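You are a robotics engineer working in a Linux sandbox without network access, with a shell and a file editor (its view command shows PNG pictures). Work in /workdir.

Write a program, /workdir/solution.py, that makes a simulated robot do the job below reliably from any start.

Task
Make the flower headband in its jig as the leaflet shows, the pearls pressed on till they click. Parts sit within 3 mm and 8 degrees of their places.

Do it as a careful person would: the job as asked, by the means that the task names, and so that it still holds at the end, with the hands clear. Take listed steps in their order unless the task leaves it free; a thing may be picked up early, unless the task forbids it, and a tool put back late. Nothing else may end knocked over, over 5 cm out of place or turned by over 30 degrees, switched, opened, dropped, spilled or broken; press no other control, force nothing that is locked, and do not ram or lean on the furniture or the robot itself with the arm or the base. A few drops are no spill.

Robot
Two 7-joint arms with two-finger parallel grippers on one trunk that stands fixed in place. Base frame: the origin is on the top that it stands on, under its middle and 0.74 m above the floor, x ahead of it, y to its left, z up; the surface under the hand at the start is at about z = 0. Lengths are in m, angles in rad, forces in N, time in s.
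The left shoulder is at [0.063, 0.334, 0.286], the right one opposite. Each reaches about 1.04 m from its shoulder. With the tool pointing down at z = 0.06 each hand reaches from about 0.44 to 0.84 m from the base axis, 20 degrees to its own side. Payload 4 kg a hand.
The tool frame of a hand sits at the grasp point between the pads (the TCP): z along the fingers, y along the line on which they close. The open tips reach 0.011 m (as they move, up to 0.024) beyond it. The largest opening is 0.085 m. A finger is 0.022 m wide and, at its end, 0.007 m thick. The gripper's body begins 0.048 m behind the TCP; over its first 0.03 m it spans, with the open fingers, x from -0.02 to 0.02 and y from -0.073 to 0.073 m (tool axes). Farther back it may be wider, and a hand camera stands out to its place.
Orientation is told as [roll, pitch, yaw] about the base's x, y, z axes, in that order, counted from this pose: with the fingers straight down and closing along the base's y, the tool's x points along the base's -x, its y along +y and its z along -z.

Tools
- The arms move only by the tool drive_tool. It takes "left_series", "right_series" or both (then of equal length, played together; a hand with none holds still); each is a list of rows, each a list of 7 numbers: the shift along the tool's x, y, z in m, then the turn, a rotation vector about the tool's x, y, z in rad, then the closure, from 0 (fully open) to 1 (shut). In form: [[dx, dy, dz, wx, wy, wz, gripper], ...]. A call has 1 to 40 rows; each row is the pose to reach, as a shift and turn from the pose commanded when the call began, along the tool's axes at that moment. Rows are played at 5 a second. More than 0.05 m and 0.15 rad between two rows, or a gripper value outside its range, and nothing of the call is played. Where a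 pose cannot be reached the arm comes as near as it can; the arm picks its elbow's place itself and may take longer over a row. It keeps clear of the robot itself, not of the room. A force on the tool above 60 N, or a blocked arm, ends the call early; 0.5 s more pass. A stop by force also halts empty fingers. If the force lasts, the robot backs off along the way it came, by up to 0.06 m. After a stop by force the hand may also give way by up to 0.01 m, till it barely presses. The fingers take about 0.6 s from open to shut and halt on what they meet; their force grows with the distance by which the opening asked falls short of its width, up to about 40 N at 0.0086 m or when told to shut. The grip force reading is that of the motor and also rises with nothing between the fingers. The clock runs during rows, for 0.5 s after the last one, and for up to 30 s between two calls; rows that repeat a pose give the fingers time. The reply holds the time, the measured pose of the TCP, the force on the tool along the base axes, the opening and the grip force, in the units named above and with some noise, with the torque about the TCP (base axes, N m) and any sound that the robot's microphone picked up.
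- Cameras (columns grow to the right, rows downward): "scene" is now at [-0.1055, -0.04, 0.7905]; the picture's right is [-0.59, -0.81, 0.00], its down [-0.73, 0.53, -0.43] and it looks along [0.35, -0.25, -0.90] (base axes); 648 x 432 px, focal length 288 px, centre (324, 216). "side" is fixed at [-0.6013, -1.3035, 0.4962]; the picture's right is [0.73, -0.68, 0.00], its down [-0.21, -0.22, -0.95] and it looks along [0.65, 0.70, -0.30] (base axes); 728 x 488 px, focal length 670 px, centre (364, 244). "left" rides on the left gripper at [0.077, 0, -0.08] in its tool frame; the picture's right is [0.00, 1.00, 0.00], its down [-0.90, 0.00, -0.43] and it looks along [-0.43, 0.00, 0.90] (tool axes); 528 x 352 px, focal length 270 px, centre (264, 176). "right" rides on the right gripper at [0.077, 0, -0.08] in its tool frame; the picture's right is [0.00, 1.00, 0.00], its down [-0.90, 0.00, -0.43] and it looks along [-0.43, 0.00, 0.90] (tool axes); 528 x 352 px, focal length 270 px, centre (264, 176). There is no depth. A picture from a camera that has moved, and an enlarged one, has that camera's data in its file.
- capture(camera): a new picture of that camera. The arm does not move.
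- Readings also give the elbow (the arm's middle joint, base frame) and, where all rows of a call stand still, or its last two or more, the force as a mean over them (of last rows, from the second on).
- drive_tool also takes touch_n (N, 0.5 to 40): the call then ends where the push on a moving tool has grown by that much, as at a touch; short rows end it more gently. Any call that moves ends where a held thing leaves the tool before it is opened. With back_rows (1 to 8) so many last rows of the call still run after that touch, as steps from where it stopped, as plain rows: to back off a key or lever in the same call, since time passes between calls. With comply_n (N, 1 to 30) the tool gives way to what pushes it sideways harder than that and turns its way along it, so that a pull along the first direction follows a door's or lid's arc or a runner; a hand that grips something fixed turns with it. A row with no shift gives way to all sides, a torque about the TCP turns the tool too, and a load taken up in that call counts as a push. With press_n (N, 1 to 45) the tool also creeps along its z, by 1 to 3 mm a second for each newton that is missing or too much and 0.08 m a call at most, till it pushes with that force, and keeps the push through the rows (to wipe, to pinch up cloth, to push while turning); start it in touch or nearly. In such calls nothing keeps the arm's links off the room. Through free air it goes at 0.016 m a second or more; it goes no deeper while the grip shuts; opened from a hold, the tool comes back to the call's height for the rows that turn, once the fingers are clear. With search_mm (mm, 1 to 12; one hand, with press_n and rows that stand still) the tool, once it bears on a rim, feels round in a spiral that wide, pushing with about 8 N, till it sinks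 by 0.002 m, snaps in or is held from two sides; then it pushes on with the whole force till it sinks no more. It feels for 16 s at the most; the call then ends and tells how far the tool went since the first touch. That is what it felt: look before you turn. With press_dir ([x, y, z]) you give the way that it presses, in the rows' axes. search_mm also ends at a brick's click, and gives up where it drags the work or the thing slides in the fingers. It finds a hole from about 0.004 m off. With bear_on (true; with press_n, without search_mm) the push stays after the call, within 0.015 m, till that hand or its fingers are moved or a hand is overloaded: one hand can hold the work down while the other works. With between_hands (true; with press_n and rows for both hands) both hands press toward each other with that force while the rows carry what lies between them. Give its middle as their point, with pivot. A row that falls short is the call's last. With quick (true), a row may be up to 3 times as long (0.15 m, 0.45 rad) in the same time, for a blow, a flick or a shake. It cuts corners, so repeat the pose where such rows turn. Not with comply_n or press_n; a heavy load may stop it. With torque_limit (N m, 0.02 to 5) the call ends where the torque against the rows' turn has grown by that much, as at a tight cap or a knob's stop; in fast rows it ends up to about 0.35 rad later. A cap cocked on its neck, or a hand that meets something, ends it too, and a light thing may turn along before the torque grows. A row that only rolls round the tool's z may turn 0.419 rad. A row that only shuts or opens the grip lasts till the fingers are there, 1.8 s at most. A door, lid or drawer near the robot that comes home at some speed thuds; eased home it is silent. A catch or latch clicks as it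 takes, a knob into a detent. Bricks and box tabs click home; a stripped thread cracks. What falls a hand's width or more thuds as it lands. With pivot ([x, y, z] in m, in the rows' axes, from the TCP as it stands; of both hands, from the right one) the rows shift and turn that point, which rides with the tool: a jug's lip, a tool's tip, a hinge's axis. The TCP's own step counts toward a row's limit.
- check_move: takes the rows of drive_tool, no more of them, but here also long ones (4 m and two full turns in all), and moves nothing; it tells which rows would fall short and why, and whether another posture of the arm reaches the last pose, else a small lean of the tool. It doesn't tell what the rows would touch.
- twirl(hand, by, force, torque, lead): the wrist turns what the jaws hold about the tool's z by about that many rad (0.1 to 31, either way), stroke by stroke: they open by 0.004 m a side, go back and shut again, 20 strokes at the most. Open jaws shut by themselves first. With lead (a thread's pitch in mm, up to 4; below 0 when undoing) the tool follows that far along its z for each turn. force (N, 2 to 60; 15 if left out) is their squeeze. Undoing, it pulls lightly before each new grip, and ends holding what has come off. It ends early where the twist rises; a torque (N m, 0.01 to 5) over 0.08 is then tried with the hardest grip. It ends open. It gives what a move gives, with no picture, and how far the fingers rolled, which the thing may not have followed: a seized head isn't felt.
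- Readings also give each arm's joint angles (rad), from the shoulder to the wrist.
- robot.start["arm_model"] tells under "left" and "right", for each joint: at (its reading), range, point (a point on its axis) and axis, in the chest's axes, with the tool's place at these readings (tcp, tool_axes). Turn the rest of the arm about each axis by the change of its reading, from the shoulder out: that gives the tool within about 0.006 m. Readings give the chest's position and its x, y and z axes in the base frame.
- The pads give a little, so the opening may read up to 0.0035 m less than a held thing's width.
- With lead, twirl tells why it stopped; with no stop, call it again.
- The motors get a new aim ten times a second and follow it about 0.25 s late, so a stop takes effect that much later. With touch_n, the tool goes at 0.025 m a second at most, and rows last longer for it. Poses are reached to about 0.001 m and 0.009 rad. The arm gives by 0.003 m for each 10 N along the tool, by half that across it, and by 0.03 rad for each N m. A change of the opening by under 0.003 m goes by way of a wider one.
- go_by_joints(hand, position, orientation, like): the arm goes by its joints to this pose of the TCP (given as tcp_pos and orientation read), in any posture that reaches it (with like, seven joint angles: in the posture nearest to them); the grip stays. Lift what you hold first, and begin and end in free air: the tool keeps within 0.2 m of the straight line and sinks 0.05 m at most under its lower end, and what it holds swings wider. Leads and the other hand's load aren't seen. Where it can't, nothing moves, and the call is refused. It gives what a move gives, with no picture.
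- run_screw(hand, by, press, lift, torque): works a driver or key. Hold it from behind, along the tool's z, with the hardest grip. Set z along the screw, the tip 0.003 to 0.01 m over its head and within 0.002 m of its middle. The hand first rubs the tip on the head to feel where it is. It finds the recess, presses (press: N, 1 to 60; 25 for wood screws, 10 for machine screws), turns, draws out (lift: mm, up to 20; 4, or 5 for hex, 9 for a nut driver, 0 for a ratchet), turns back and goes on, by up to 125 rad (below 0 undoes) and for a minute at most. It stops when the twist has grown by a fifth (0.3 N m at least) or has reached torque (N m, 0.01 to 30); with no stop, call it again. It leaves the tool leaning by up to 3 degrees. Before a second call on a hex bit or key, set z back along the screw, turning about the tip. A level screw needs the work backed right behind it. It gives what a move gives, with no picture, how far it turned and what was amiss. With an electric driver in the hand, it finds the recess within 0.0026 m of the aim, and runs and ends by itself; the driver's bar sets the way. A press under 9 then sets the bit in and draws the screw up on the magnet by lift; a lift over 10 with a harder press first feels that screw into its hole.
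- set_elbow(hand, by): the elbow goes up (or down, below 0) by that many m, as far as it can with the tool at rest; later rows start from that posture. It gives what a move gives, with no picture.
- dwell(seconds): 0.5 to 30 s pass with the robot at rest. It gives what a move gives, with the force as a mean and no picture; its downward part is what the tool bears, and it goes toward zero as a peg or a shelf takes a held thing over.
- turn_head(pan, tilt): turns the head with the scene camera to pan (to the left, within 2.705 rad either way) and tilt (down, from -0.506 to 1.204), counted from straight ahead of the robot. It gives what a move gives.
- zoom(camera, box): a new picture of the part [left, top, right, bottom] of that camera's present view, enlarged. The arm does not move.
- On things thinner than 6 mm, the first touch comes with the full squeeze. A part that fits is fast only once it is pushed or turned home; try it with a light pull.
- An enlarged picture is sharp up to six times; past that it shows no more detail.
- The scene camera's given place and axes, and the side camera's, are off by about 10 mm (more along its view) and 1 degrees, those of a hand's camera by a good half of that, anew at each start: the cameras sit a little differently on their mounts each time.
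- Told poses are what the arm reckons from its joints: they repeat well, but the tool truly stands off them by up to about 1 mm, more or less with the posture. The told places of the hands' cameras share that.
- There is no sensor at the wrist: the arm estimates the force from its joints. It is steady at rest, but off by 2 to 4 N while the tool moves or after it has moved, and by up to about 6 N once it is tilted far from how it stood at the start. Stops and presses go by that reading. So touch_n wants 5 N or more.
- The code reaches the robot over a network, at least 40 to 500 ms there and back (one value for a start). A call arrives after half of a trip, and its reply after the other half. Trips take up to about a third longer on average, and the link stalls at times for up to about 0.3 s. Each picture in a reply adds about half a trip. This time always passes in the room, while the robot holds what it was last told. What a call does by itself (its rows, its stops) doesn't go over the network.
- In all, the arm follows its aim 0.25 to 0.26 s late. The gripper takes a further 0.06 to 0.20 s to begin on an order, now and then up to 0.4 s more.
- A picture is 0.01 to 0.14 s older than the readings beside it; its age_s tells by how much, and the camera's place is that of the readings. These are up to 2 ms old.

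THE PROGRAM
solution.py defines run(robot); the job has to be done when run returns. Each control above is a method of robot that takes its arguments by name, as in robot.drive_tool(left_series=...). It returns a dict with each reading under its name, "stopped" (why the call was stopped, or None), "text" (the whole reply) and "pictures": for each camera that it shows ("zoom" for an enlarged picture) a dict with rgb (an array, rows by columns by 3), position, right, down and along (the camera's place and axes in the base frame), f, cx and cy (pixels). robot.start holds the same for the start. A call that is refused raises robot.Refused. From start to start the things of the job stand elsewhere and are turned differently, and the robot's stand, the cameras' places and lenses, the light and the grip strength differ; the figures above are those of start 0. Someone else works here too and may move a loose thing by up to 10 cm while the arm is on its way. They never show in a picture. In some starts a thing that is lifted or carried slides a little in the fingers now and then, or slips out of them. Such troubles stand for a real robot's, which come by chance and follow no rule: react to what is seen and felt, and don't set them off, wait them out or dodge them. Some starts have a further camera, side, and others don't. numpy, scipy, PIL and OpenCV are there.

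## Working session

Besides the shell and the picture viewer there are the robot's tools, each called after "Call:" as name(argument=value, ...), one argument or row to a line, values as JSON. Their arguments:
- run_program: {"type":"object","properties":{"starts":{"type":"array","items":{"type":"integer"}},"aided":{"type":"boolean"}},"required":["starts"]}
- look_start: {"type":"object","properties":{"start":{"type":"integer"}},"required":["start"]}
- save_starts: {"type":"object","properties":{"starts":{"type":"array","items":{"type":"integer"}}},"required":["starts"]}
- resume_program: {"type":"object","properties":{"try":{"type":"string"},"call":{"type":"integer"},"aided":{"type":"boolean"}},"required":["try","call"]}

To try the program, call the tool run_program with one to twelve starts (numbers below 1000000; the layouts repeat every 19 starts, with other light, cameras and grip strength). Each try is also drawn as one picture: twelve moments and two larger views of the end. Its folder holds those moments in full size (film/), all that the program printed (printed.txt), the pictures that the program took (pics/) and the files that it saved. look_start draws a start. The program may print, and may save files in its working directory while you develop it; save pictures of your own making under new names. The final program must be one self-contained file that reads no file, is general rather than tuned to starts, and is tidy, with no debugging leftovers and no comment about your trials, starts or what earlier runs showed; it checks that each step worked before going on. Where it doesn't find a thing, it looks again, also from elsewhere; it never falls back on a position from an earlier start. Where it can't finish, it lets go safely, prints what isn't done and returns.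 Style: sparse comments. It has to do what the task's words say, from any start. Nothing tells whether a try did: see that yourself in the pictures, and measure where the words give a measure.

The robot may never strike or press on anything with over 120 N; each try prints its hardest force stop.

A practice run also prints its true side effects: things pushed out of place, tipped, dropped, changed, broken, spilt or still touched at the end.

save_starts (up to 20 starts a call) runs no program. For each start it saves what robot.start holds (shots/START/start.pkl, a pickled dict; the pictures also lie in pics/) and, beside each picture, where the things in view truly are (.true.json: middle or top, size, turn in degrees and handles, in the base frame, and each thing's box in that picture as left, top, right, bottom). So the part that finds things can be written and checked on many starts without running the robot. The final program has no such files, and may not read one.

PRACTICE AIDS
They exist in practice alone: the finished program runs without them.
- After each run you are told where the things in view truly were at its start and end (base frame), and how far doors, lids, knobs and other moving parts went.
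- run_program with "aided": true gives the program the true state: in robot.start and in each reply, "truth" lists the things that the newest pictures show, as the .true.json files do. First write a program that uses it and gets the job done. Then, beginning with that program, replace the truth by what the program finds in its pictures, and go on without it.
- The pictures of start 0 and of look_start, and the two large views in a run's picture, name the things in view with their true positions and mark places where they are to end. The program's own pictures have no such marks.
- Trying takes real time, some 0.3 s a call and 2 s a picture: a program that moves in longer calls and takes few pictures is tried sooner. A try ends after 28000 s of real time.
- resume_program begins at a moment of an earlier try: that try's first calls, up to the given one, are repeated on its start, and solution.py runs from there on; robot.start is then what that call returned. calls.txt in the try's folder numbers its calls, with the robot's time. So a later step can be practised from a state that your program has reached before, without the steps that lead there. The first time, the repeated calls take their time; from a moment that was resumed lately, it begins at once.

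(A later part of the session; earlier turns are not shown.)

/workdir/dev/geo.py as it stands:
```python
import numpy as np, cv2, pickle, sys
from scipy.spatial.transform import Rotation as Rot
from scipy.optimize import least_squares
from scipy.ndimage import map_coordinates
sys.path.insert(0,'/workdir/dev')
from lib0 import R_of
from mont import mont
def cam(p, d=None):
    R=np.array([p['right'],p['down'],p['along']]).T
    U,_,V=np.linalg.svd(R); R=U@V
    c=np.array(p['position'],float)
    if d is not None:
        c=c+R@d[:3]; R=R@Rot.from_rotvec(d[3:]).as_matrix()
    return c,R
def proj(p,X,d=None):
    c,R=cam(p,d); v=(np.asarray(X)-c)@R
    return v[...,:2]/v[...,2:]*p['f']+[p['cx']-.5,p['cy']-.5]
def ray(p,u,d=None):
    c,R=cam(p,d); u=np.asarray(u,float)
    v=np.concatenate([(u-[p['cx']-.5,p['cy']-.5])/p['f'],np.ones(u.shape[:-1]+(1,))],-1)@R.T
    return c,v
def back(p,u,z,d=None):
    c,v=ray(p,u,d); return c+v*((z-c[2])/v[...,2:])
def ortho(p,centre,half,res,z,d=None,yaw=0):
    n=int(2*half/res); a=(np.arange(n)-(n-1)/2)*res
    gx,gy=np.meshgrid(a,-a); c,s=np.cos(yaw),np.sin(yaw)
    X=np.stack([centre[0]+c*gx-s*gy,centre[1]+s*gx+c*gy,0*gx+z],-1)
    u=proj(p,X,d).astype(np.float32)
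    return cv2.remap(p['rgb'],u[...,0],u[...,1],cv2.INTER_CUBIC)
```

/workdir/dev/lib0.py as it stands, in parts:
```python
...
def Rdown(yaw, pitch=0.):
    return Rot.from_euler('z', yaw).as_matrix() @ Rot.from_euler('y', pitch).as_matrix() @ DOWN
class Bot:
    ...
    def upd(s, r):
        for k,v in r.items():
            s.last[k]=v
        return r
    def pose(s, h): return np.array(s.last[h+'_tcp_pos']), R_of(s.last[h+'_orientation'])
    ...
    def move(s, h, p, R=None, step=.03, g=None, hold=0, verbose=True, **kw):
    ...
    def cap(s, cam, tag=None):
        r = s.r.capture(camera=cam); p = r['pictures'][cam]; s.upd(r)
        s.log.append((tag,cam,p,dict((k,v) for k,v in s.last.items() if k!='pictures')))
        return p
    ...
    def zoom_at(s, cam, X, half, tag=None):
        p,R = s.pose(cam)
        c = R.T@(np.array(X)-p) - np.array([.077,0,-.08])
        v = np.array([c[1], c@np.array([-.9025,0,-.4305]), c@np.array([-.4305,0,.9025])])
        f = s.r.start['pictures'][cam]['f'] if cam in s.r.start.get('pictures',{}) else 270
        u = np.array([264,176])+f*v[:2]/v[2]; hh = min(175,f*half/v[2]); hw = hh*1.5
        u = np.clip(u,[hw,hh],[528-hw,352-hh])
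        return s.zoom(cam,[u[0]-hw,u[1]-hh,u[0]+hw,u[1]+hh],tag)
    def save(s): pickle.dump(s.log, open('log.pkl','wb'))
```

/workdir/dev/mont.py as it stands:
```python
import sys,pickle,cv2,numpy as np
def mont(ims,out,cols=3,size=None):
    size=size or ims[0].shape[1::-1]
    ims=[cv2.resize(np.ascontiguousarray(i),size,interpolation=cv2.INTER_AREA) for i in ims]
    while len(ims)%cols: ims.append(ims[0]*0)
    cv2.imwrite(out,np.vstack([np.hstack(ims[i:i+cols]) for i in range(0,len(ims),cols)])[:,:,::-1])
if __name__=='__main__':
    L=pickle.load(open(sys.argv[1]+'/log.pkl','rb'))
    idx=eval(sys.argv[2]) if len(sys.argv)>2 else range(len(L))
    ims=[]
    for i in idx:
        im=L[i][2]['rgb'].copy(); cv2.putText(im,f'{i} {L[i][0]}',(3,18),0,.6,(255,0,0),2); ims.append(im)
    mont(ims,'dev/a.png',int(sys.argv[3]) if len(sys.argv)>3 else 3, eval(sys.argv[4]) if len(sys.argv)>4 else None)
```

View /workdir/dev/a.png

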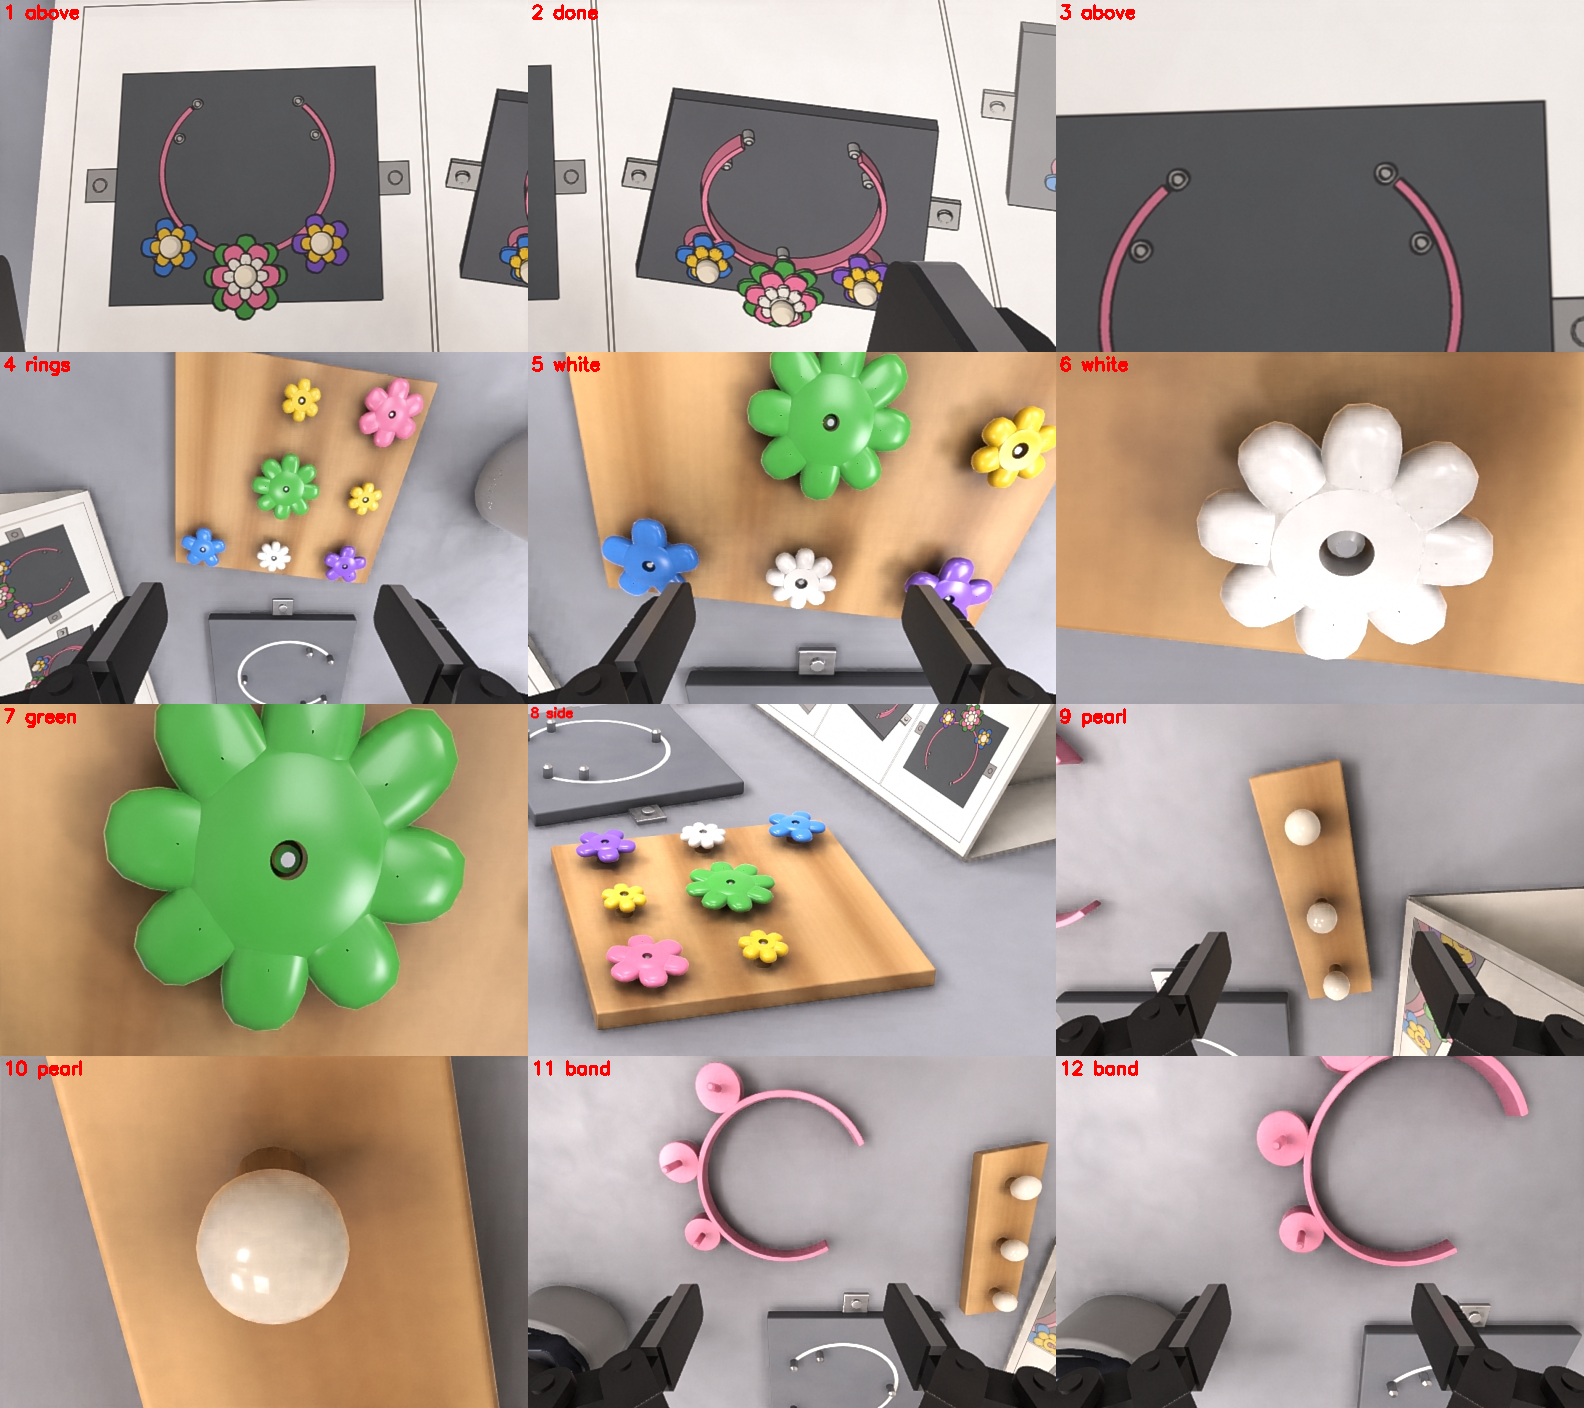

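```bash
cd /workdir; python3 dev/t1.py
```

```text
[ 0.07668056 -0.0001779  -0.08052472] [-1.100e-03  1.000e+00  5.000e-04 -9.028e-01 -8.000e-04 -4.301e-01
 -4.301e-01 -9.000e-04  9.028e-01] 269.8 [ 0.2639 -0.061   0.2209] [ 0.4292  0.0027 -0.9032]
[ 0.0770389  -0.00062238 -0.08045315] [ 1.000e-04  1.000e+00 -5.000e-04 -9.025e-01 -1.000e-04 -4.306e-01
 -4.306e-01  5.000e-04  9.025e-01] 269.8 [ 0.301  -0.1073  0.22  ] [ 0.0017  0.4324 -0.9017]
[ 7.74399812e-02 -3.99021172e-05 -8.05551223e-02] [-1.400e-03  1.000e+00  5.000e-04 -9.027e-01 -1.000e-03 -4.302e-01
 -4.302e-01 -1.100e-03  9.027e-01] 269.8 [ 0.3773 -0.0616  0.2205] [-0.432   0.0045 -0.9018]
[ 7.69616927e-02 -2.50122386e-05 -8.03469802e-02] [-1.000e-03  1.000e+00 -7.000e-04 -9.024e-01 -1.200e-03 -4.309e-01
 -4.309e-01  2.000e-04  9.024e-01] 269.8 [ 0.2237 -0.0607  0.1607] [ 0.4291  0.0046 -0.9033]
jig [ 0.26891355 -0.07111261  0.06327921] 98 4.0
jigz [ 0.26888403 -0.07111888  0.06324227] 98 3.9000000000000004
jig [ 0.2667968  -0.07548902  0.06340071] 75 4.0
jigz [ 0.26672702 -0.0755346   0.06342896] 70 4.0
jig [ 0.26995414 -0.07774912  0.06362227] 98 4.1000000000000005
jigz [ 0.26998025 -0.0777746   0.06358855] 98 4.0
jig [ 0.27073465 -0.07150197  0.0638762 ] 98 4.05
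jigz [ 0.27066018 -0.07154445  0.0638667 ] 98 4.0
[-3.0900e+00  4.7000e-01  8.5800e+00  8.2900e+00  3.2000e-01 -5.0600e+00
  2.7021e+02 -7.4490e+01  6.1970e+01  1.0000e+01  1.1000e-01] [0.07, 0.064, 0.074, 0.087, 0.073, 0.073, 0.069, 0.072]
[-3.1100e+00  1.3400e+00  6.7800e+00  8.3400e+00  4.4000e-01 -5.1800e+00
  2.7022e+02 -7.4510e+01  6.1970e+01  1.2000e+01  1.1000e-01] [0.07, 0.064, 0.073, 0.086, 0.072, 0.072, 0.069, 0.072]
[-3.1300e+00  2.2100e+00  4.9700e+00  8.3800e+00  5.7000e-01 -5.3000e+00
  2.7022e+02 -7.4520e+01  6.1970e+01  1.4000e+01  1.1000e-01] [0.07, 0.064, 0.072, 0.085, 0.072, 0.071, 0.069, 0.071]/workdir/dev/t1.py:21: RuntimeWarning: invalid value encountered in divide
  cu=(u*w[...,None]).sum(1)/w.sum(1)[:,None]
```

View /workdir/dev/a.png

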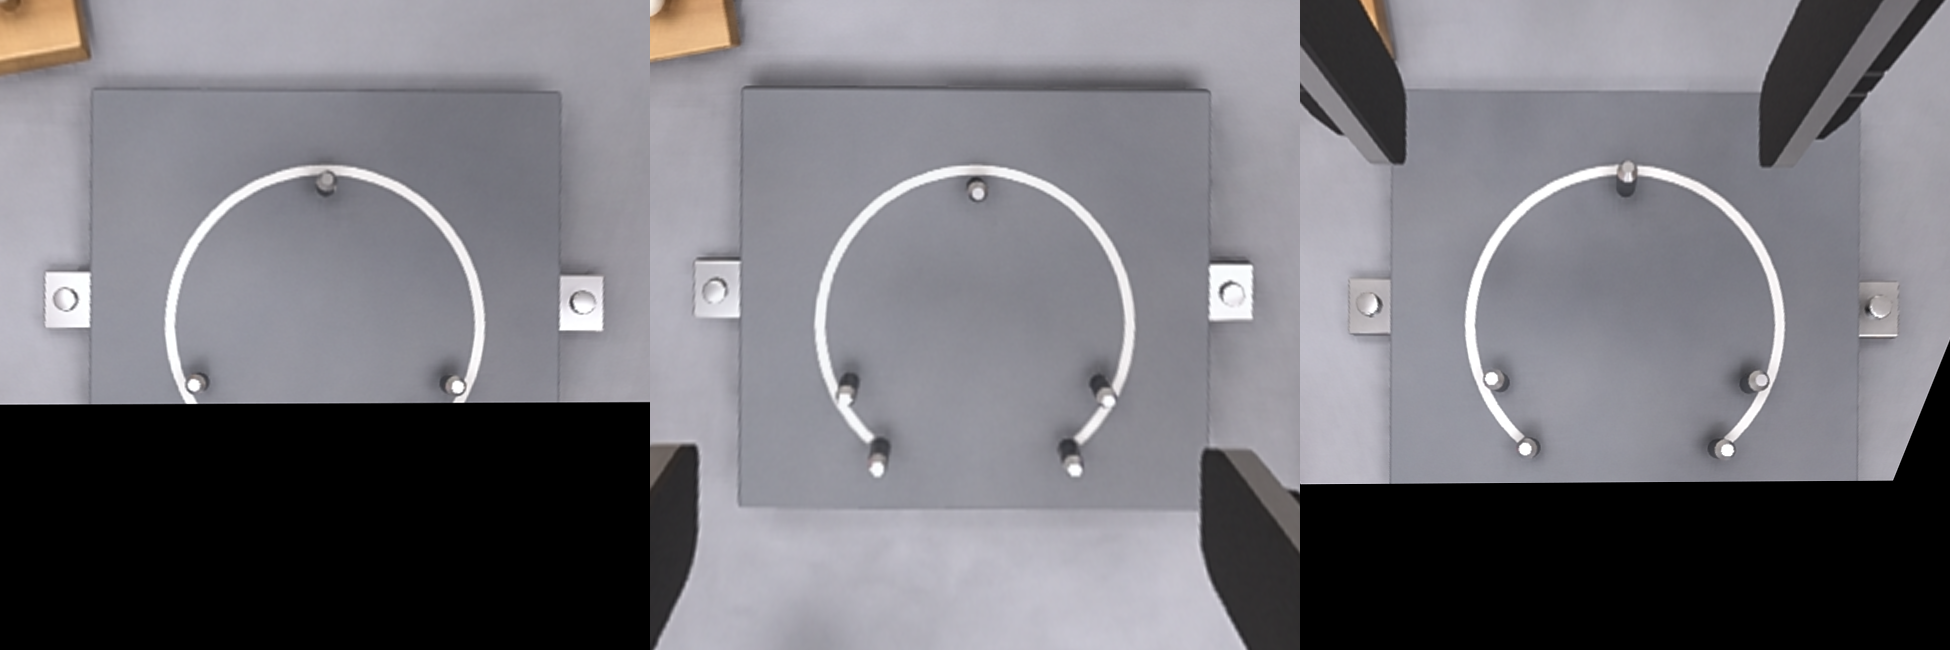

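```bash
cd /workdir; python3 - <<'EOF'
import sys; sys.path.insert(0,'dev')
from geo import *
for i in range(19):
    s=pickle.load(open(f'shots/{i}/start.pkl','rb'))
    o=[]
    for h in ('left','right'):
        p=s['pictures'][h]; c,R=cam(p); m=s['arm_model'][h]; T=np.array(m['tool_axes']).T
        o+= [np.round(T.T@(c-s[h+'_tcp_pos'])*1000,1), np.round(T.T@R[:,2],4), p['f'],p['rgb'].shape[:2]]
    p=s['pictures']['scene']
    if i<8: print(i,*o,p['f'],p['rgb'].shape[:2],p['position'])
EOF
cat > solution.py <<'EOF'
import sys; sys.path.insert(0,'/workdir/dev')
from lib0 import *
def look(b,h,X,yaw,d,ang,half,tag,pitch=0):
    R=Rdown(yaw,pitch)
    X=np.array(X); p=X-R@(np.array([.077,0,-.08])+d*np.array([-np.sin(ang),0,np.cos(ang)]))
    b.move(h,p,R,hold=2); b.zoom_at(h,X,half,tag)
def run(robot):
    b = Bot(robot)
    b.move('left',[.3,.6,.35])
    b.move('right',[.34,-.25,.30])
    b.move('right',[.3,0,.2],Rdown(np.pi/2))
    H=[.185,.15,.012]
    look(b,'right',H,np.pi/2,.22,.15,.085,'band')
    P=[.135,.163,.02]
    look(b,'right',P,np.pi/2,.14,0.,.025,'pad')
    look(b,'right',P,np.pi/2,.17,.6,.025,'pad')
    b.move('right',[.2,.1,.15],Rdown(np.pi))
    look(b,'right',H,np.pi,.22,.15,.085,'band')
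    look(b,'right',P,np.pi,.17,.65,.025,'pad')
    look(b,'right',[.16,.10,.02],np.pi,.17,.65,.025,'pad')
    b.move('right',[.2,.1,.15],Rdown(np.pi/2))
    look(b,'right',[.16,.10,.02],np.pi/2,.17,.65,.025,'pad')
    b.move('right',[.3,.1,.15])
    look(b,'right',[.39,.101,.027],np.pi/2,.13,0,.02,'pearl')
    look(b,'right',[.39,.101,.027],np.pi/2,.15,.6,.02,'pearl')
    b.move('right',[.3,-.05,.15])
    b.move('right',[.27,-.0745,.06],g=1,hold=3)
    b.cap('right','shut')
    b.move('right',[.27,-.0745,.042])
    r=b.move('right',[.27,-.0745,.025],step=.001,touch_n=6); print(r['text'][:600])
    print(b.upd(robot.dwell(seconds=.5))['text'][:400])
    b.move('right',[.27,-.0745,.06])
    b.move('right',[.27,.04,.06])
    b.move('right',[.27,.04,.03])
    r=b.move('right',[.27,.04,.015],step=.001,touch_n=6); print(b.pose('right')[0], r['right_ft_force'])
    b.move('right',[.27,.04,.12],g=0)
    for yaw in (np.pi/2,np.pi):
        look(b,'right',[.27,-.0745,.012],yaw,.2,.2,.08,'jig')
    look(b,'right',[.325,-.0745,.017],np.pi,.15,.65,.012,'peg')
    b.move('right',[.3,-.2,.15],Rdown(np.pi/2))
    b.move('right',[.35,-.3,.15],Rdown(0))
    for X in [[.284,-.327],[.207,-.386],[.293,-.26],[.225,-.251],[.276,-.395],[.359,-.268]]:
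        look(b,'right',[*X,.023],0,.19,0,.032,'ring')
    b.move('right',[.40,-.23,.17],Rdown(0,-.3))
    b.zoom_at('right',[.512,-.254,.085],.024,'above')
    b.zoom_at('right',[.512,-.254,.085],.035,'above')
    b.save()
EOF
```

```text
0 [ 76.9   0.9 -80.7] [-4.304e-01  6.000e-04  9.026e-01] 269.8 (352, 528) [ 76.9   0.4 -80.3] [-4.308e-01  4.000e-04  9.025e-01] 269.8 (352, 528) 288.4 (432, 648) [-0.1055 -0.04    0.7905]
1 [ 76.2  -0.2 -80.4] [-4.302e-01  1.000e-04  9.027e-01] 269.8 (352, 528) [ 76.7  -0.2 -80.3] [-4.303e-01  1.000e-04  9.027e-01] 269.8 (352, 528) 319.9 (432, 648) [-0.0924 -0.0063  0.7908]
2 [ 77.7   0.4 -80.4] [-0.4293  0.0018  0.9032] 269.8 (352, 528) [ 77.1   0.4 -80.4] [-0.4292  0.0019  0.9032] 269.8 (352, 528) 280.6 (432, 648) [-0.098  -0.0421  0.797 ]
3 [ 76.6   0.7 -80.5] [-0.4304 -0.0011  0.9027] 269.8 (352, 528) [ 76.6   0.2 -80.4] [-0.4303 -0.0012  0.9027] 269.8 (352, 528) 248.6 (432, 648) [-0.096  -0.0185  0.7897]
4 [ 76.5  -0.7 -80.4] [-4.304e-01 -9.000e-04  9.026e-01] 269.8 (352, 528) [ 77.1  -0.5 -80.3] [-0.4303 -0.001   0.9027] 269.8 (352, 528) 335.4 (432, 648) [-0.0874  0.0071  0.7951]
5 [ 77.8  -0.1 -80.3] [-0.4291 -0.0012  0.9033] 269.8 (352, 528) [ 77.6  -0.1 -80.5] [-0.4294 -0.0012  0.9031] 269.8 (352, 528) 246.7 (432, 648) [-0.0911  0.0258  0.7956]
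6 [ 76.2  -0.4 -80.5] [-0.4289  0.0012  0.9034] 269.8 (352, 528) [ 76.4  -0.3 -80.4] [-0.4291  0.001   0.9033] 269.8 (352, 528) 332.6 (432, 648) [-0.1062 -0.0404  0.7903]
7 [ 77.9  -0.1 -80.3] [-4.297e-01 -2.000e-04  9.030e-01] 269.8 (352, 528) [ 77.6   0.2 -80.1] [-4.296e-01 -1.000e-04  9.030e-01] 269.8 (352, 528) 260.1 (432, 648) [-0.1003 -0.0145  0.7859]
```

Call:
run_program(
  starts=[1],
  aided=true,
)

```text
start 1: the program ran to its end; ended at 88 s after 58 calls; force stops 0; side effects: none; picture: runs/005_start1/film.png
truly, at the start (base frame, m): headband middle [0.192, 0.153, 0.019], turned 77.0 degrees; leaf ring middle [0.284, -0.327, 0.023], turned -97.0 degrees; large petal ring middle [0.207, -0.386, 0.023], turned -97.0 degrees; small petal ring middle [0.293, -0.26, 0.023], turned -97.0 degrees; medium petal ring middle [0.225, -0.251, 0.023], turned -97.0 degrees; small petal ring middle [0.276, -0.395, 0.023], turned -97.0 degrees; medium petal ring middle [0.359, -0.268, 0.023], turned -97.0 degrees; small petal ring middle [0.216, -0.319, 0.023], turned -97.0 degrees; snap pearl middle [0.381, 0.151, 0.027], turned 100.0 degrees; snap pearl middle [0.39, 0.101, 0.027], turned 100.0 degrees; snap pearl middle [0.399, 0.052, 0.027], turned 100.0 degrees; leaflet middle [0.549, -0.103, 0.133], turned -87.0 degrees; pearl board middle [0.39, 0.101, 0.012], turned -80.0 degrees; petal board middle [0.281, -0.327, 0.013], turned -97.0 degrees
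truly, at the end (base frame, m): headband middle [0.192, 0.153, 0.019], turned 77.0 degrees; leaf ring middle [0.284, -0.327, 0.023], turned -97.0 degrees; large petal ring middle [0.207, -0.386, 0.023], turned -97.0 degrees; small petal ring middle [0.293, -0.26, 0.023], turned -97.0 degrees; medium petal ring middle [0.225, -0.251, 0.023], turned -97.0 degrees; small petal ring middle [0.276, -0.395, 0.023], turned -97.0 degrees; medium petal ring middle [0.359, -0.268, 0.023], turned -97.0 degrees; small petal ring middle [0.216, -0.319, 0.023], turned -97.0 degrees; snap pearl middle [0.381, 0.151, 0.027], turned 100.0 degrees; snap pearl middle [0.39, 0.101, 0.027], turned 100.0 degrees; snap pearl middle [0.399, 0.052, 0.027], turned 100.0 degrees; leaflet middle [0.549, -0.103, 0.133], turned -87.0 degrees; petal board middle [0.281, -0.327, 0.013], turned -97.0 degrees; barrel bead middle [0.286, 0.515, 0.028], turned -90.0 degrees; round bead middle [0.238, 0.515, 0.028], turned -90.0 degrees; round bead middle [0.382, 0.515, 0.028], turned -90.0 degrees
 1.943, -0.696, 0.667, -1.977]
[0.2701 0.0396 0.03  ] [-0.9, 1.4, 0.7]
move right t=56.4 real=1.1 n=4 err=[-0.2  0.1  0.6] aerr=[ 0.002 -0.002 -0.   ] F=[-0.8, 1.3, 0.9] w=0.0847 gf=0.1 stop=None pics=[] q=[1.567, 0.592, 0.757, 1.878, -0.522, 0.88, -2.121]
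move right t=58.1 real=1.2 n=5 err=[-0.2  0.4 -0.2] aerr=[0.002 0.    0.002] F=[-1.3, 0.5, 0.6] w=0.0847 gf=0.0 stop=None pics=[] q=[1.534, 0.459, 0.794, 2.075, -0.464, 0.789, -2.025]
move right t=62.3 real=2.4 n=16 err=[ 0.1  0.7 -0.1] aerr=[-0.002  0.    -0.004] F=[-0.5, 0.0, -0.5] w=0.0847 gf=0.0 stop=None pics=[] q=[1.306, 0.3, 0.408, 2.218, -0.192, 0.658, -0.764]
move right t=64.7 real=1.5 n=7 err=[-0.4  0.2  0.4] aerr=[-0.002  0.    -0.004] F=[-1.9, 0.4, -0.2] w=0.0847 gf=0.1 stop=None pics=[] q=[0.958, 0.574, 0.302, 2.077, -0.319, 0.534, -0.429]
move right t=68.5 real=2.2 n=14 err=[-1.1  0.4  0.6] aerr=[-0.002 -0.004 -0.005] F=[0.1, 1.1, 0.0] w=0.0847 gf=0.1 stop=None pics=[] q=[1.337, 0.229, 0.998, 2.302, -0.286, 0.733, -1.714]
move right t=72.0 real=1.9 n=14 err=[-0.6  0.1  0.5] aerr=[-0.004  0.    -0.004] F=[-0.8, 0.2, -0.7] w=0.0847 gf=0.0 stop=None pics=[] q=[1.138, 0.463, 1.393, 2.253, -0.595, 0.892, -2.508]
move right t=73.5 real=1.3 n=4 err=[-0.8 -0.2 -0.3] aerr=[-0.003  0.     0.   ] F=[-1.2, 0.4, -0.4] w=0.0847 gf=0.0 stop=None pics=[] q=[0.953, 0.499, 1.29, 2.255, -0.656, 0.85, -2.374]
move right t=75.7 real=1.0 n=6 err=[-1.5  0.8 -0.1] aerr=[-0.003 -0.002 -0.   ] F=[-0.9, 0.9, -0.4] w=0.0847 gf=0.0 stop=None pics=[] q=[0.911, 0.328, 1.445, 2.45, -0.51, 0.712, -2.215]
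move right t=78.3 real=1.3 n=8 err=[-0.6  0.4  0.1] aerr=[-0.002  0.    -0.002] F=[-0.3, 0.9, 0.1] w=0.0847 gf=0.0 stop=None pics=[] q=[1.148, 0.559, 1.304, 2.206, -0.705, 0.908, -2.55]
move right t=80.3 real=0.9 n=5 err=[-1.5  0.1  0.7] aerr=[ 0.     0.    -0.004] F=[-0.1, 0.4, -0.7] w=0.0847 gf=0.1 stop=None pics=[] q=[1.414, 0.454, 1.468, 2.386, -0.642, 0.815, -2.628]
move right t=83.0 real=1.4 n=8 err=[-1.3  0.1  0.5] aerr=[ 0.     0.    -0.004] F=[0.3, 0.5, -0.8] w=0.0847 gf=0.0 stop=None pics=[] q=[0.712, 0.478, 1.264, 2.258, -0.634, 0.834, -2.171]
move right t=85.5 real=1.2 n=8 err=[-0.9 -0.2  0.3] aerr=[-0.002  0.    -0.002] F=[-0.7, 1.3, 0.4] w=0.0847 gf=0.1 stop=None pics=[] q=[0.958, 0.651, 1.194, 2.014, -0.735, 0.997, -2.538]
move right t=87.2 real=0.9 n=3 err=[-1.4  0.1  0.9] aerr=[ 0.002 -0.    -0.003] F=[-1.1, -0.4, -0.6] w=0.0847 gf=0.0 stop=None pics=[] q=[1.525, 0.391, 1.48, 2.309, -0.682, 0.585, -2.719]
```

```bash
cd /workdir; grep -n -E "stop=[^N]|right_tcp|right_ft|^\[|stopp|w=0.00" runs/005_start1/printed.txt | cut -c1-260;  python3 dev/mont.py runs/005_start1 "[0,1,2,3,4,5,6,7,8,9,12,20]" 4 "(480,320)"
```

```text
19:move right t=48.5 real=2.6 n=17 err=[-0.2  0.  10.9] aerr=[-0.     0.002  0.001] F=[-1.2, 1.6, 0.2] w=0.0 gf=34.6 stop=stopped in row 9 (right hand): the force on the tool changed by as much as was asked; the commanded pose now lies on the row's line, as fa
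29:right_tcp_pos: [0.2698, -0.0745, 0.0359]
31:right_ft_force: [-1.2, 1.6, 0.2]
47:right_tcp_pos: [0.2698, -0.0745, 0.0359]
52:move right t=54.9 real=1.4 n=15 err=[ 0.1 -0.4 15. ] aerr=[0.    0.    0.001] F=[-0.9, 1.4, 0.7] w=0.0 gf=34.4 stop=stopped in row 4 (right hand): the force on the tool changed by as much as was asked; the commanded pose now lies on the row's line, as far a
53:[0.2701 0.0396 0.03  ] [-0.9, 1.4, 0.7]
```

View /workdir/dev/a.png

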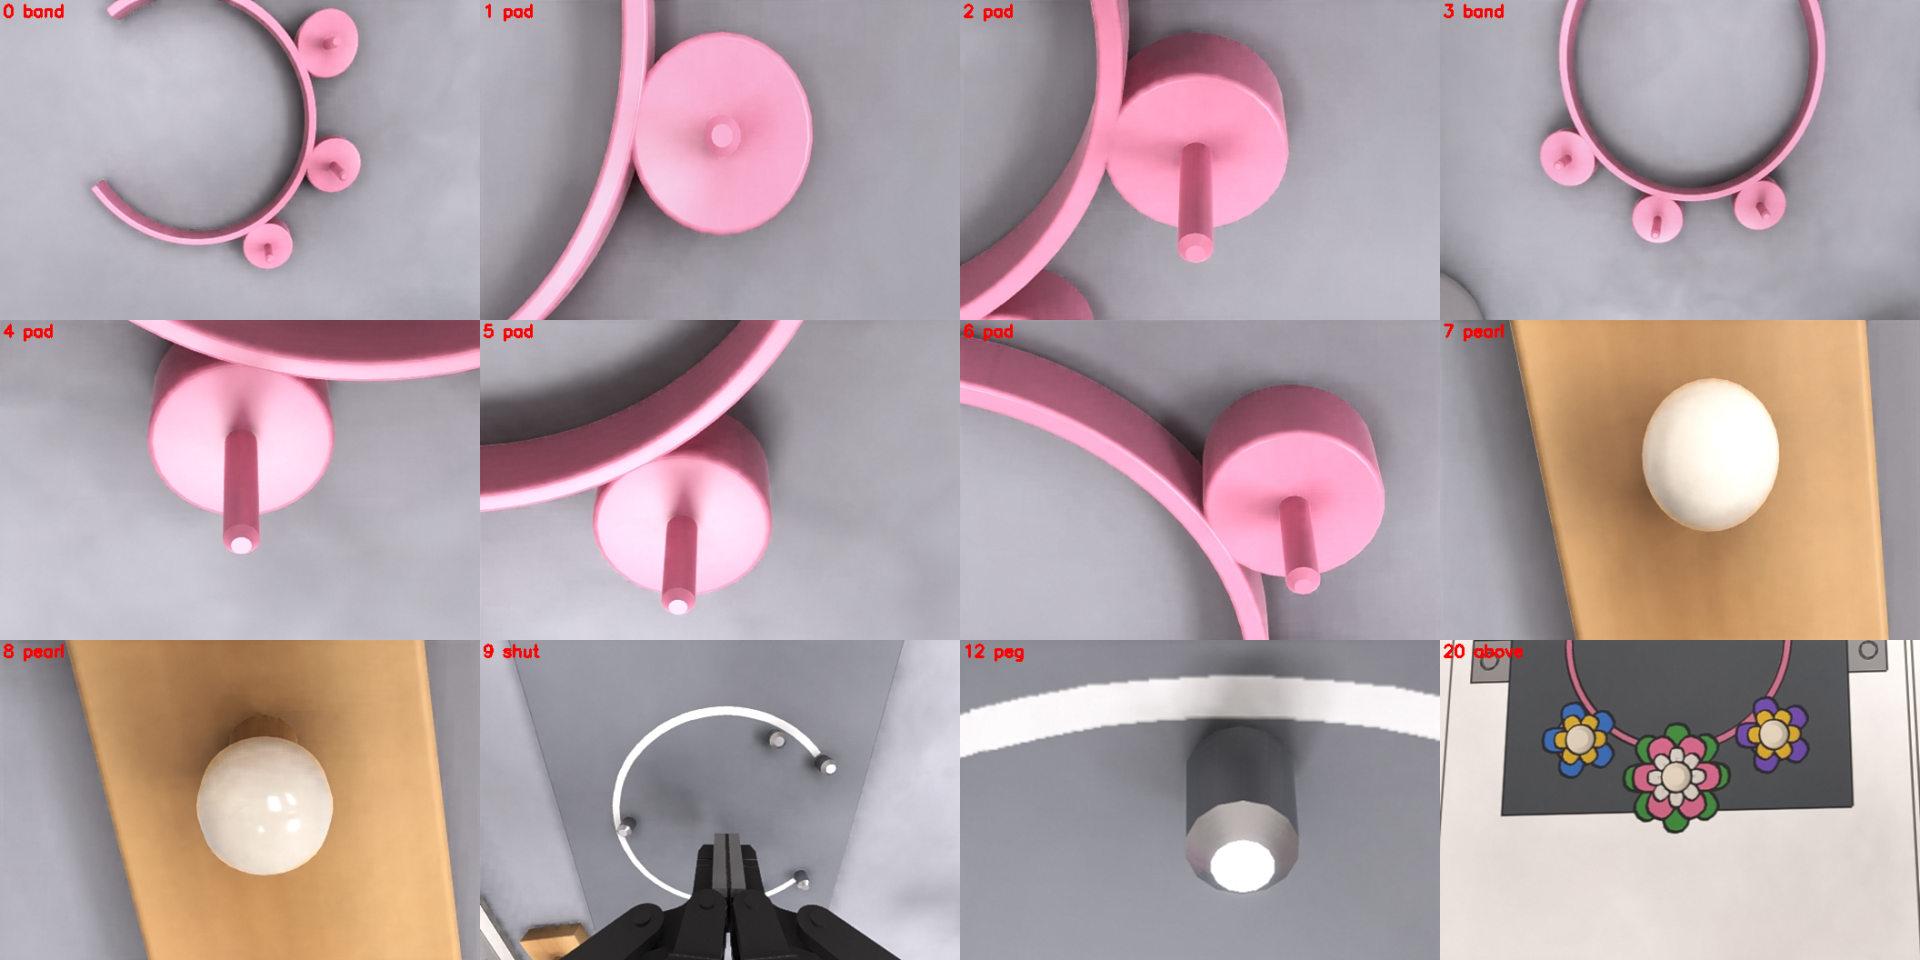

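```bash
cd /workdir; sed -n '19,21p;36,50p' runs/005_start1/printed.txt | cut -c1-700; cat > dev/t2.py <<'EOF'
from geo import *
L=pickle.load(open('runs/005_start1/log.pkl','rb'))
d=np.array([-3.09,.47,8.58,8.29,.32,-5.06])/1000
def circ(p,im,c,r,z,col,k):
    a=np.linspace(0,2*np.pi,40 if r<.03 else 120)
    u=proj(p,np.c_[c[0]+r*np.cos(a),c[1]+r*np.sin(a),0*a+z],d)
    for x,y in (u+.5)*k-.5:
        if abs(x)<5000 and abs(y)<5000: cv2.circle(im,(int(x*16),int(y*16)),12,col,-1,cv2.LINE_AA,4)
def tri(obs):
    A=np.zeros((3,3));b=np.zeros(3)
    for i,u in obs:
        c,v=ray(L[i][2],np.array(u)*1.1,d); v/=np.linalg.norm(v); M=np.eye(3)-np.outer(v,v); A+=M;b+=M@c
    return np.linalg.solve(A,b)
print('mid post tip',tri([(1,(241.5,135)),(2,(235.5,253)),(4,(240.5,225.5))]))
print('side post tip',tri([(5,(198,287)),(6,(343,266))]))
# silhouette fit
from scipy import ndimage as ni
def sil(i):
    im=L[i][2]['rgb'].astype(float); s=im[...,0]-im[...,1]; s=s/(im[...,0]+20)
    return s
def model(x):
    cx,cy,yaw,Ri,Ro,hb,Rp,rp,hp,ap=x
    pads=[np.array([cx+Rp*np.cos(yaw+k*ap),cy+Rp*np.sin(yaw+k*ap)]) for k in (-1,0,1)]
    return pads
def inside(x,p,u):
    cx,cy,yaw,Ri,Ro,hb,Rp,rp,hp,ap=x
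    D=[]
    for t in np.linspace(0,1,2):
        pass
    z=np.linspace(0,1,25)
    q=np.stack([back(p,u,t*hb,d)[:,:2] for t in z]); r=np.hypot(q[...,0]-cx,q[...,1]-cy)
    D.append(np.maximum(Ri-r,r-Ro).min(0))
    q=np.stack([back(p,u,t*hp,d)[:,:2] for t in z])
    for c in model(x): D.append((np.linalg.norm(q-c,axis=-1)-rp).min(0))
    return np.min(D,0)
pts={}
for i in range(7):
    im=L[i][2]['rgb'].astype(np.float32); s=cv2.resize((im[...,0]-im[...,1])/(im[...,0]+20),None,fx=4,fy=4,interpolation=cv2.INTER_LINEAR)
    cs,_=cv2.findContours((s>.12).astype(np.uint8),cv2.RETR_LIST,cv2.CHAIN_APPROX_NONE)
    u=np.vstack([c[:,0] for c in cs if len(c)>100]); u=(u+.5)/4-.5
    u=u[(u[:,0]>3)&(u[:,1]>3)&(u[:,0]<524)&(u[:,1]<348)]; pts[i]=u[::15]
x0=[.2065,.15,np.radians(167),.06,.064,.015,.076,.0135,.012,.7]
f=least_squares(lambda x:np.concatenate([inside(x,L[i][2],pts[i]) for i in pts])*1000,x0,loss='soft_l1',f_scale=.3,x_scale=[.001,.001,.02,.001,.001,.001,.001,.001,.001,.02])
f=least_squares(lambda x:np.concatenate([inside(x,L[i][2],pts[i]) for i in pts])*1000,f.x,loss='cauchy',f_scale=.2,x_scale=[.001,.001,.02,.001,.001,.001,.001,.001,.001,.02])
print(np.round(f.x*1000,2),np.degrees(f.x[[2,9]]),[np.round(np.median(abs(inside(f.x,L[i][2],pts[i])))*1000,2) for i in pts],model(f.x))
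x=f.x; ims=[]
for i in (0,2,6):
    p=L[i][2]; im=cv2.resize(p['rgb'],None,fx=1.25,fy=1.25,interpolation=cv2.INTER_CUBIC)
    for r in x[3:5]: circ(p,im,x[:2],r,x[5],(0,0,255),1.25)
    for c in model(x): circ(p,im,c,x[7],x[8],(0,120,0),1.25); circ(p,im,c,.00225,x[8],(0,0,0),1.25)
    ims.append(im)
ims.append(ortho(L[0][2],x[:2],.066*1.5,.0003,x[5],d,x[2]-np.pi/2)[220:])
ims.append(ortho(L[10][2],[.27021,-.07449],.066*1.5,.0003,.010,d,-np.pi/2)[110:550])
ims.append(ortho(L[12][2],[.27021+.055,-.07449],.066/4,.00005,.010,d,-np.pi/2)[110:550])
mont(ims,'dev/a.png',3)
EOF
python3 dev/t2.py
```

```text
move right t=48.5 real=2.6 n=17 err=[-0.2  0.  10.9] aerr=[-0.     0.002  0.001] F=[-1.2, 1.6, 0.2] w=0.0 gf=34.6 stop=stopped in row 9 (right hand): the force on the tool changed by as much as was asked; the commanded pose now lies on the row's line, as far along as the tool got pics=[] q=[1.29, 0.613, 0.562, 2.25, -0.749, 0.469, -1.691]
time_s: 48.5
left_tcp_pos: [0.3001, 0.5999, 0.3497]
right_elbow: [0.1339, -0.097, 0.627
time_s: 49.7
left_tcp_pos: [0.3001, 0.5999, 0.3497]
left_orientation: [0.002, -0.002, 0.0]
left_ft_force: [0.3, -1.8, -3.3]
left_mean force: [0.48, -1.93, -3.34]
left_moment: [0.23, -0.1, -0.16]
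left_width: 0.0851
left_finger_force: 0.1
left_joint angles: [-1.73, 0.826, -1.92, 1.569, 0.798, 1.826, 3.06]
left_elbow: [-0.0018, 0.629, 0.5749]
right_tcp_pos: [0.2698, -0.0745, 0.0359]
right_orientation
move right t=50.6 real=0.6 n=1 err=[ 0.3  0.4 -0.4] aerr=[ 0.002  0.    -0.   ] F=[0.6, 0.3, 0.2] w=0.0 gf=33.8 stop=None pics=[] q=[1.349, 0.559, 0.642, 2.234, -0.668, 0.543, -1.759]
move right t=52.1 real=1.1 n=4 err=[ 0.1  0.  -0.7] aerr=[-0.003 -0.     0.   ] F=[-0.5, 0.4, -1.4] w=0.0 gf=34.5 stop=None pics=[] q=[1.504, 0.705, 0.672, 1.925, -0.637, 0.74, -2.026]
mid post tip [0.13860517 0.16554141 0.03506897]
side post tip [0.14784933 0.10863221 0.02928488]
[ 213.56  147.7  2907.94   58.92   59.19   28.38   76.79   14.87   10.59
  768.95] [166.61260587  44.05749405] [np.float64(0.12), np.float64(0.28), np.float64(0.28), np.float64(0.07), np.float64(1.51), np.float64(0.86), np.float64(0.58)] [array([0.17223971, 0.21242135]), array([0.13885871, 0.16547773]), array([0.14751336, 0.10852959])]
```

View /workdir/dev/a.png

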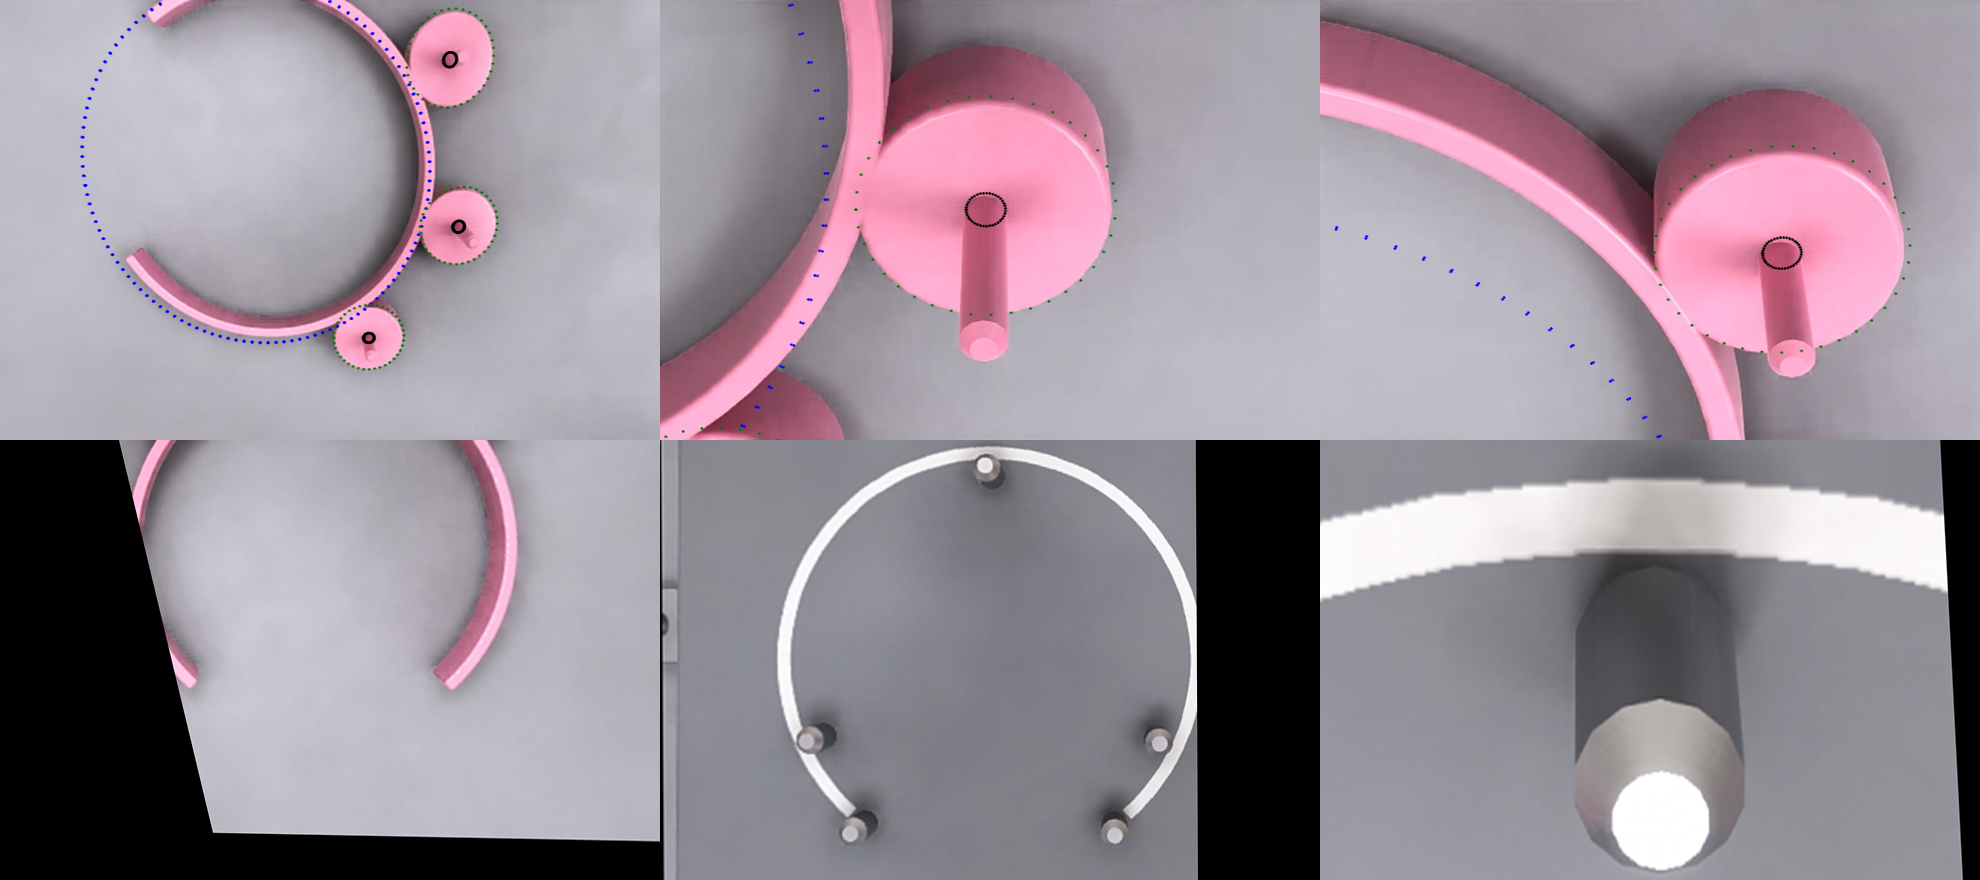

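```bash
cd /workdir; sed -i 's/d=np.array(\[-3.09,.47,8.58,8.29,.32,-5.06\])/d=np.array([-3.11,1.34,6.78,8.34,.44,-5.18])/; s/x0=\[.2065,.15,np.radians(167),.06,.064,.015,.076,.0135,.012,.7\]/x0=[.2145,.1475,np.radians(167),.06,.064,.018,.078,.0145,.013,.75]/' dev/t2.py
python3 - <<'EOF'
s=open('dev/t2.py').read()
s=s.replace("""f=least_squares(lambda x:np.concatenate([inside(x,L[i][2],pts[i]) for i in pts])*1000,x0,loss='soft_l1',f_scale=.3,x_scale=[.001,.001,.02,.001,.001,.001,.001,.001,.001,.02])
f=least_squares(lambda x:np.concatenate([inside(x,L[i][2],pts[i]) for i in pts])*1000,f.x,""","""f=least_squares(lambda x:np.concatenate([inside(x,L[i][2],pts[i]) for i in pts])*1000,x0,loss='cauchy',f_scale=.7,x_scale=[.001,.001,.02,.001,.001,.001,.001,.001,.001,.02])
f=least_squares(lambda x:np.concatenate([inside(x,L[i][2],pts[i]) for i in pts])*1000,f.x,""")
s=s.replace("s>.12","s>.17").replace(",.010,d",",.012,d")
s=s[:s.index("ims.append(ortho(L[0]")]+'''
im=ortho(L[0][2],x[:2],.066*1.5,.0003,x[5],d,x[2]-np.pi/2)[110:550]
ims.append(im)
def grid(im,pp):
    im=im.copy()
    for r,a in pp:
        c=(330+r/.0003*np.sin(np.radians(a))-.5,220-r/.0003*np.cos(np.radians(a))-.5)
        cv2.circle(im,(int(c[0]*16),int(c[1]*16)),int(.004/.0003*16),(255,0,0),1,cv2.LINE_AA,4)
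    return im
ims.append(grid(ortho(L[10][2],[.27022,-.07451],.066*1.5,.0003,.012,d,-np.pi/2-.007)[110:550],[(.0552,0),(.0552,112),(.0552,-112),(.062,140),(.062,-140)]))
ims.append(grid(ortho(L[11][2],[.27022,-.07451],.066*1.5,.0003,.012,d,-np.pi/2-.007)[110:550],[(.0552,0),(.0552,112),(.0552,-112),(.062,140),(.062,-140)]))
mont(ims,'dev/a.png',3)
for i,c,z in [(0,None,x[5])]:
    pass
# band ends
for i in (0,):
    p=L[i][2]; im=p['rgb'].astype(np.float32); s=(im[...,0]-im[...,1])/(im[...,0]+20)
    for sg in (1,-1):
        a=np.radians(np.arange(125,145,.5))
        for z in (x[5]-.0005,0.001):
            u=proj(p,np.c_[x[0]+.062*np.cos(x[2]+sg*a),x[1]+.062*np.sin(x[2]+sg*a),0*a+z],d)
            v=map_coordinates(s,[u[:,1],u[:,0]],order=1); print(sg,z,np.degrees(a[v>.12]).max() if (v>.12).any() else None)
'''
open('dev/t2.py','w').write(s)
EOF
python3 dev/t2.py
```

```text
mid post tip [0.13861671 0.16554048 0.03707311]
side post tip [0.1478446  0.10863019 0.03127967]
[ 213.91  147.86 2909.62   59.88   64.02   12.94   76.93   14.6    12.7
  766.87] [166.70896742  43.93824699] [np.float64(0.18), np.float64(0.59), np.float64(0.08), np.float64(0.43), np.float64(0.71), np.float64(0.62), np.float64(0.14)] [array([0.17226875, 0.21254612]), array([0.13904043, 0.16554682]), array([0.14772512, 0.10864664])]
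1 0.012439526394513139 137.5
1 0.001 138.5
-1 0.012439526394513139 138.5
-1 0.001 138.0
```

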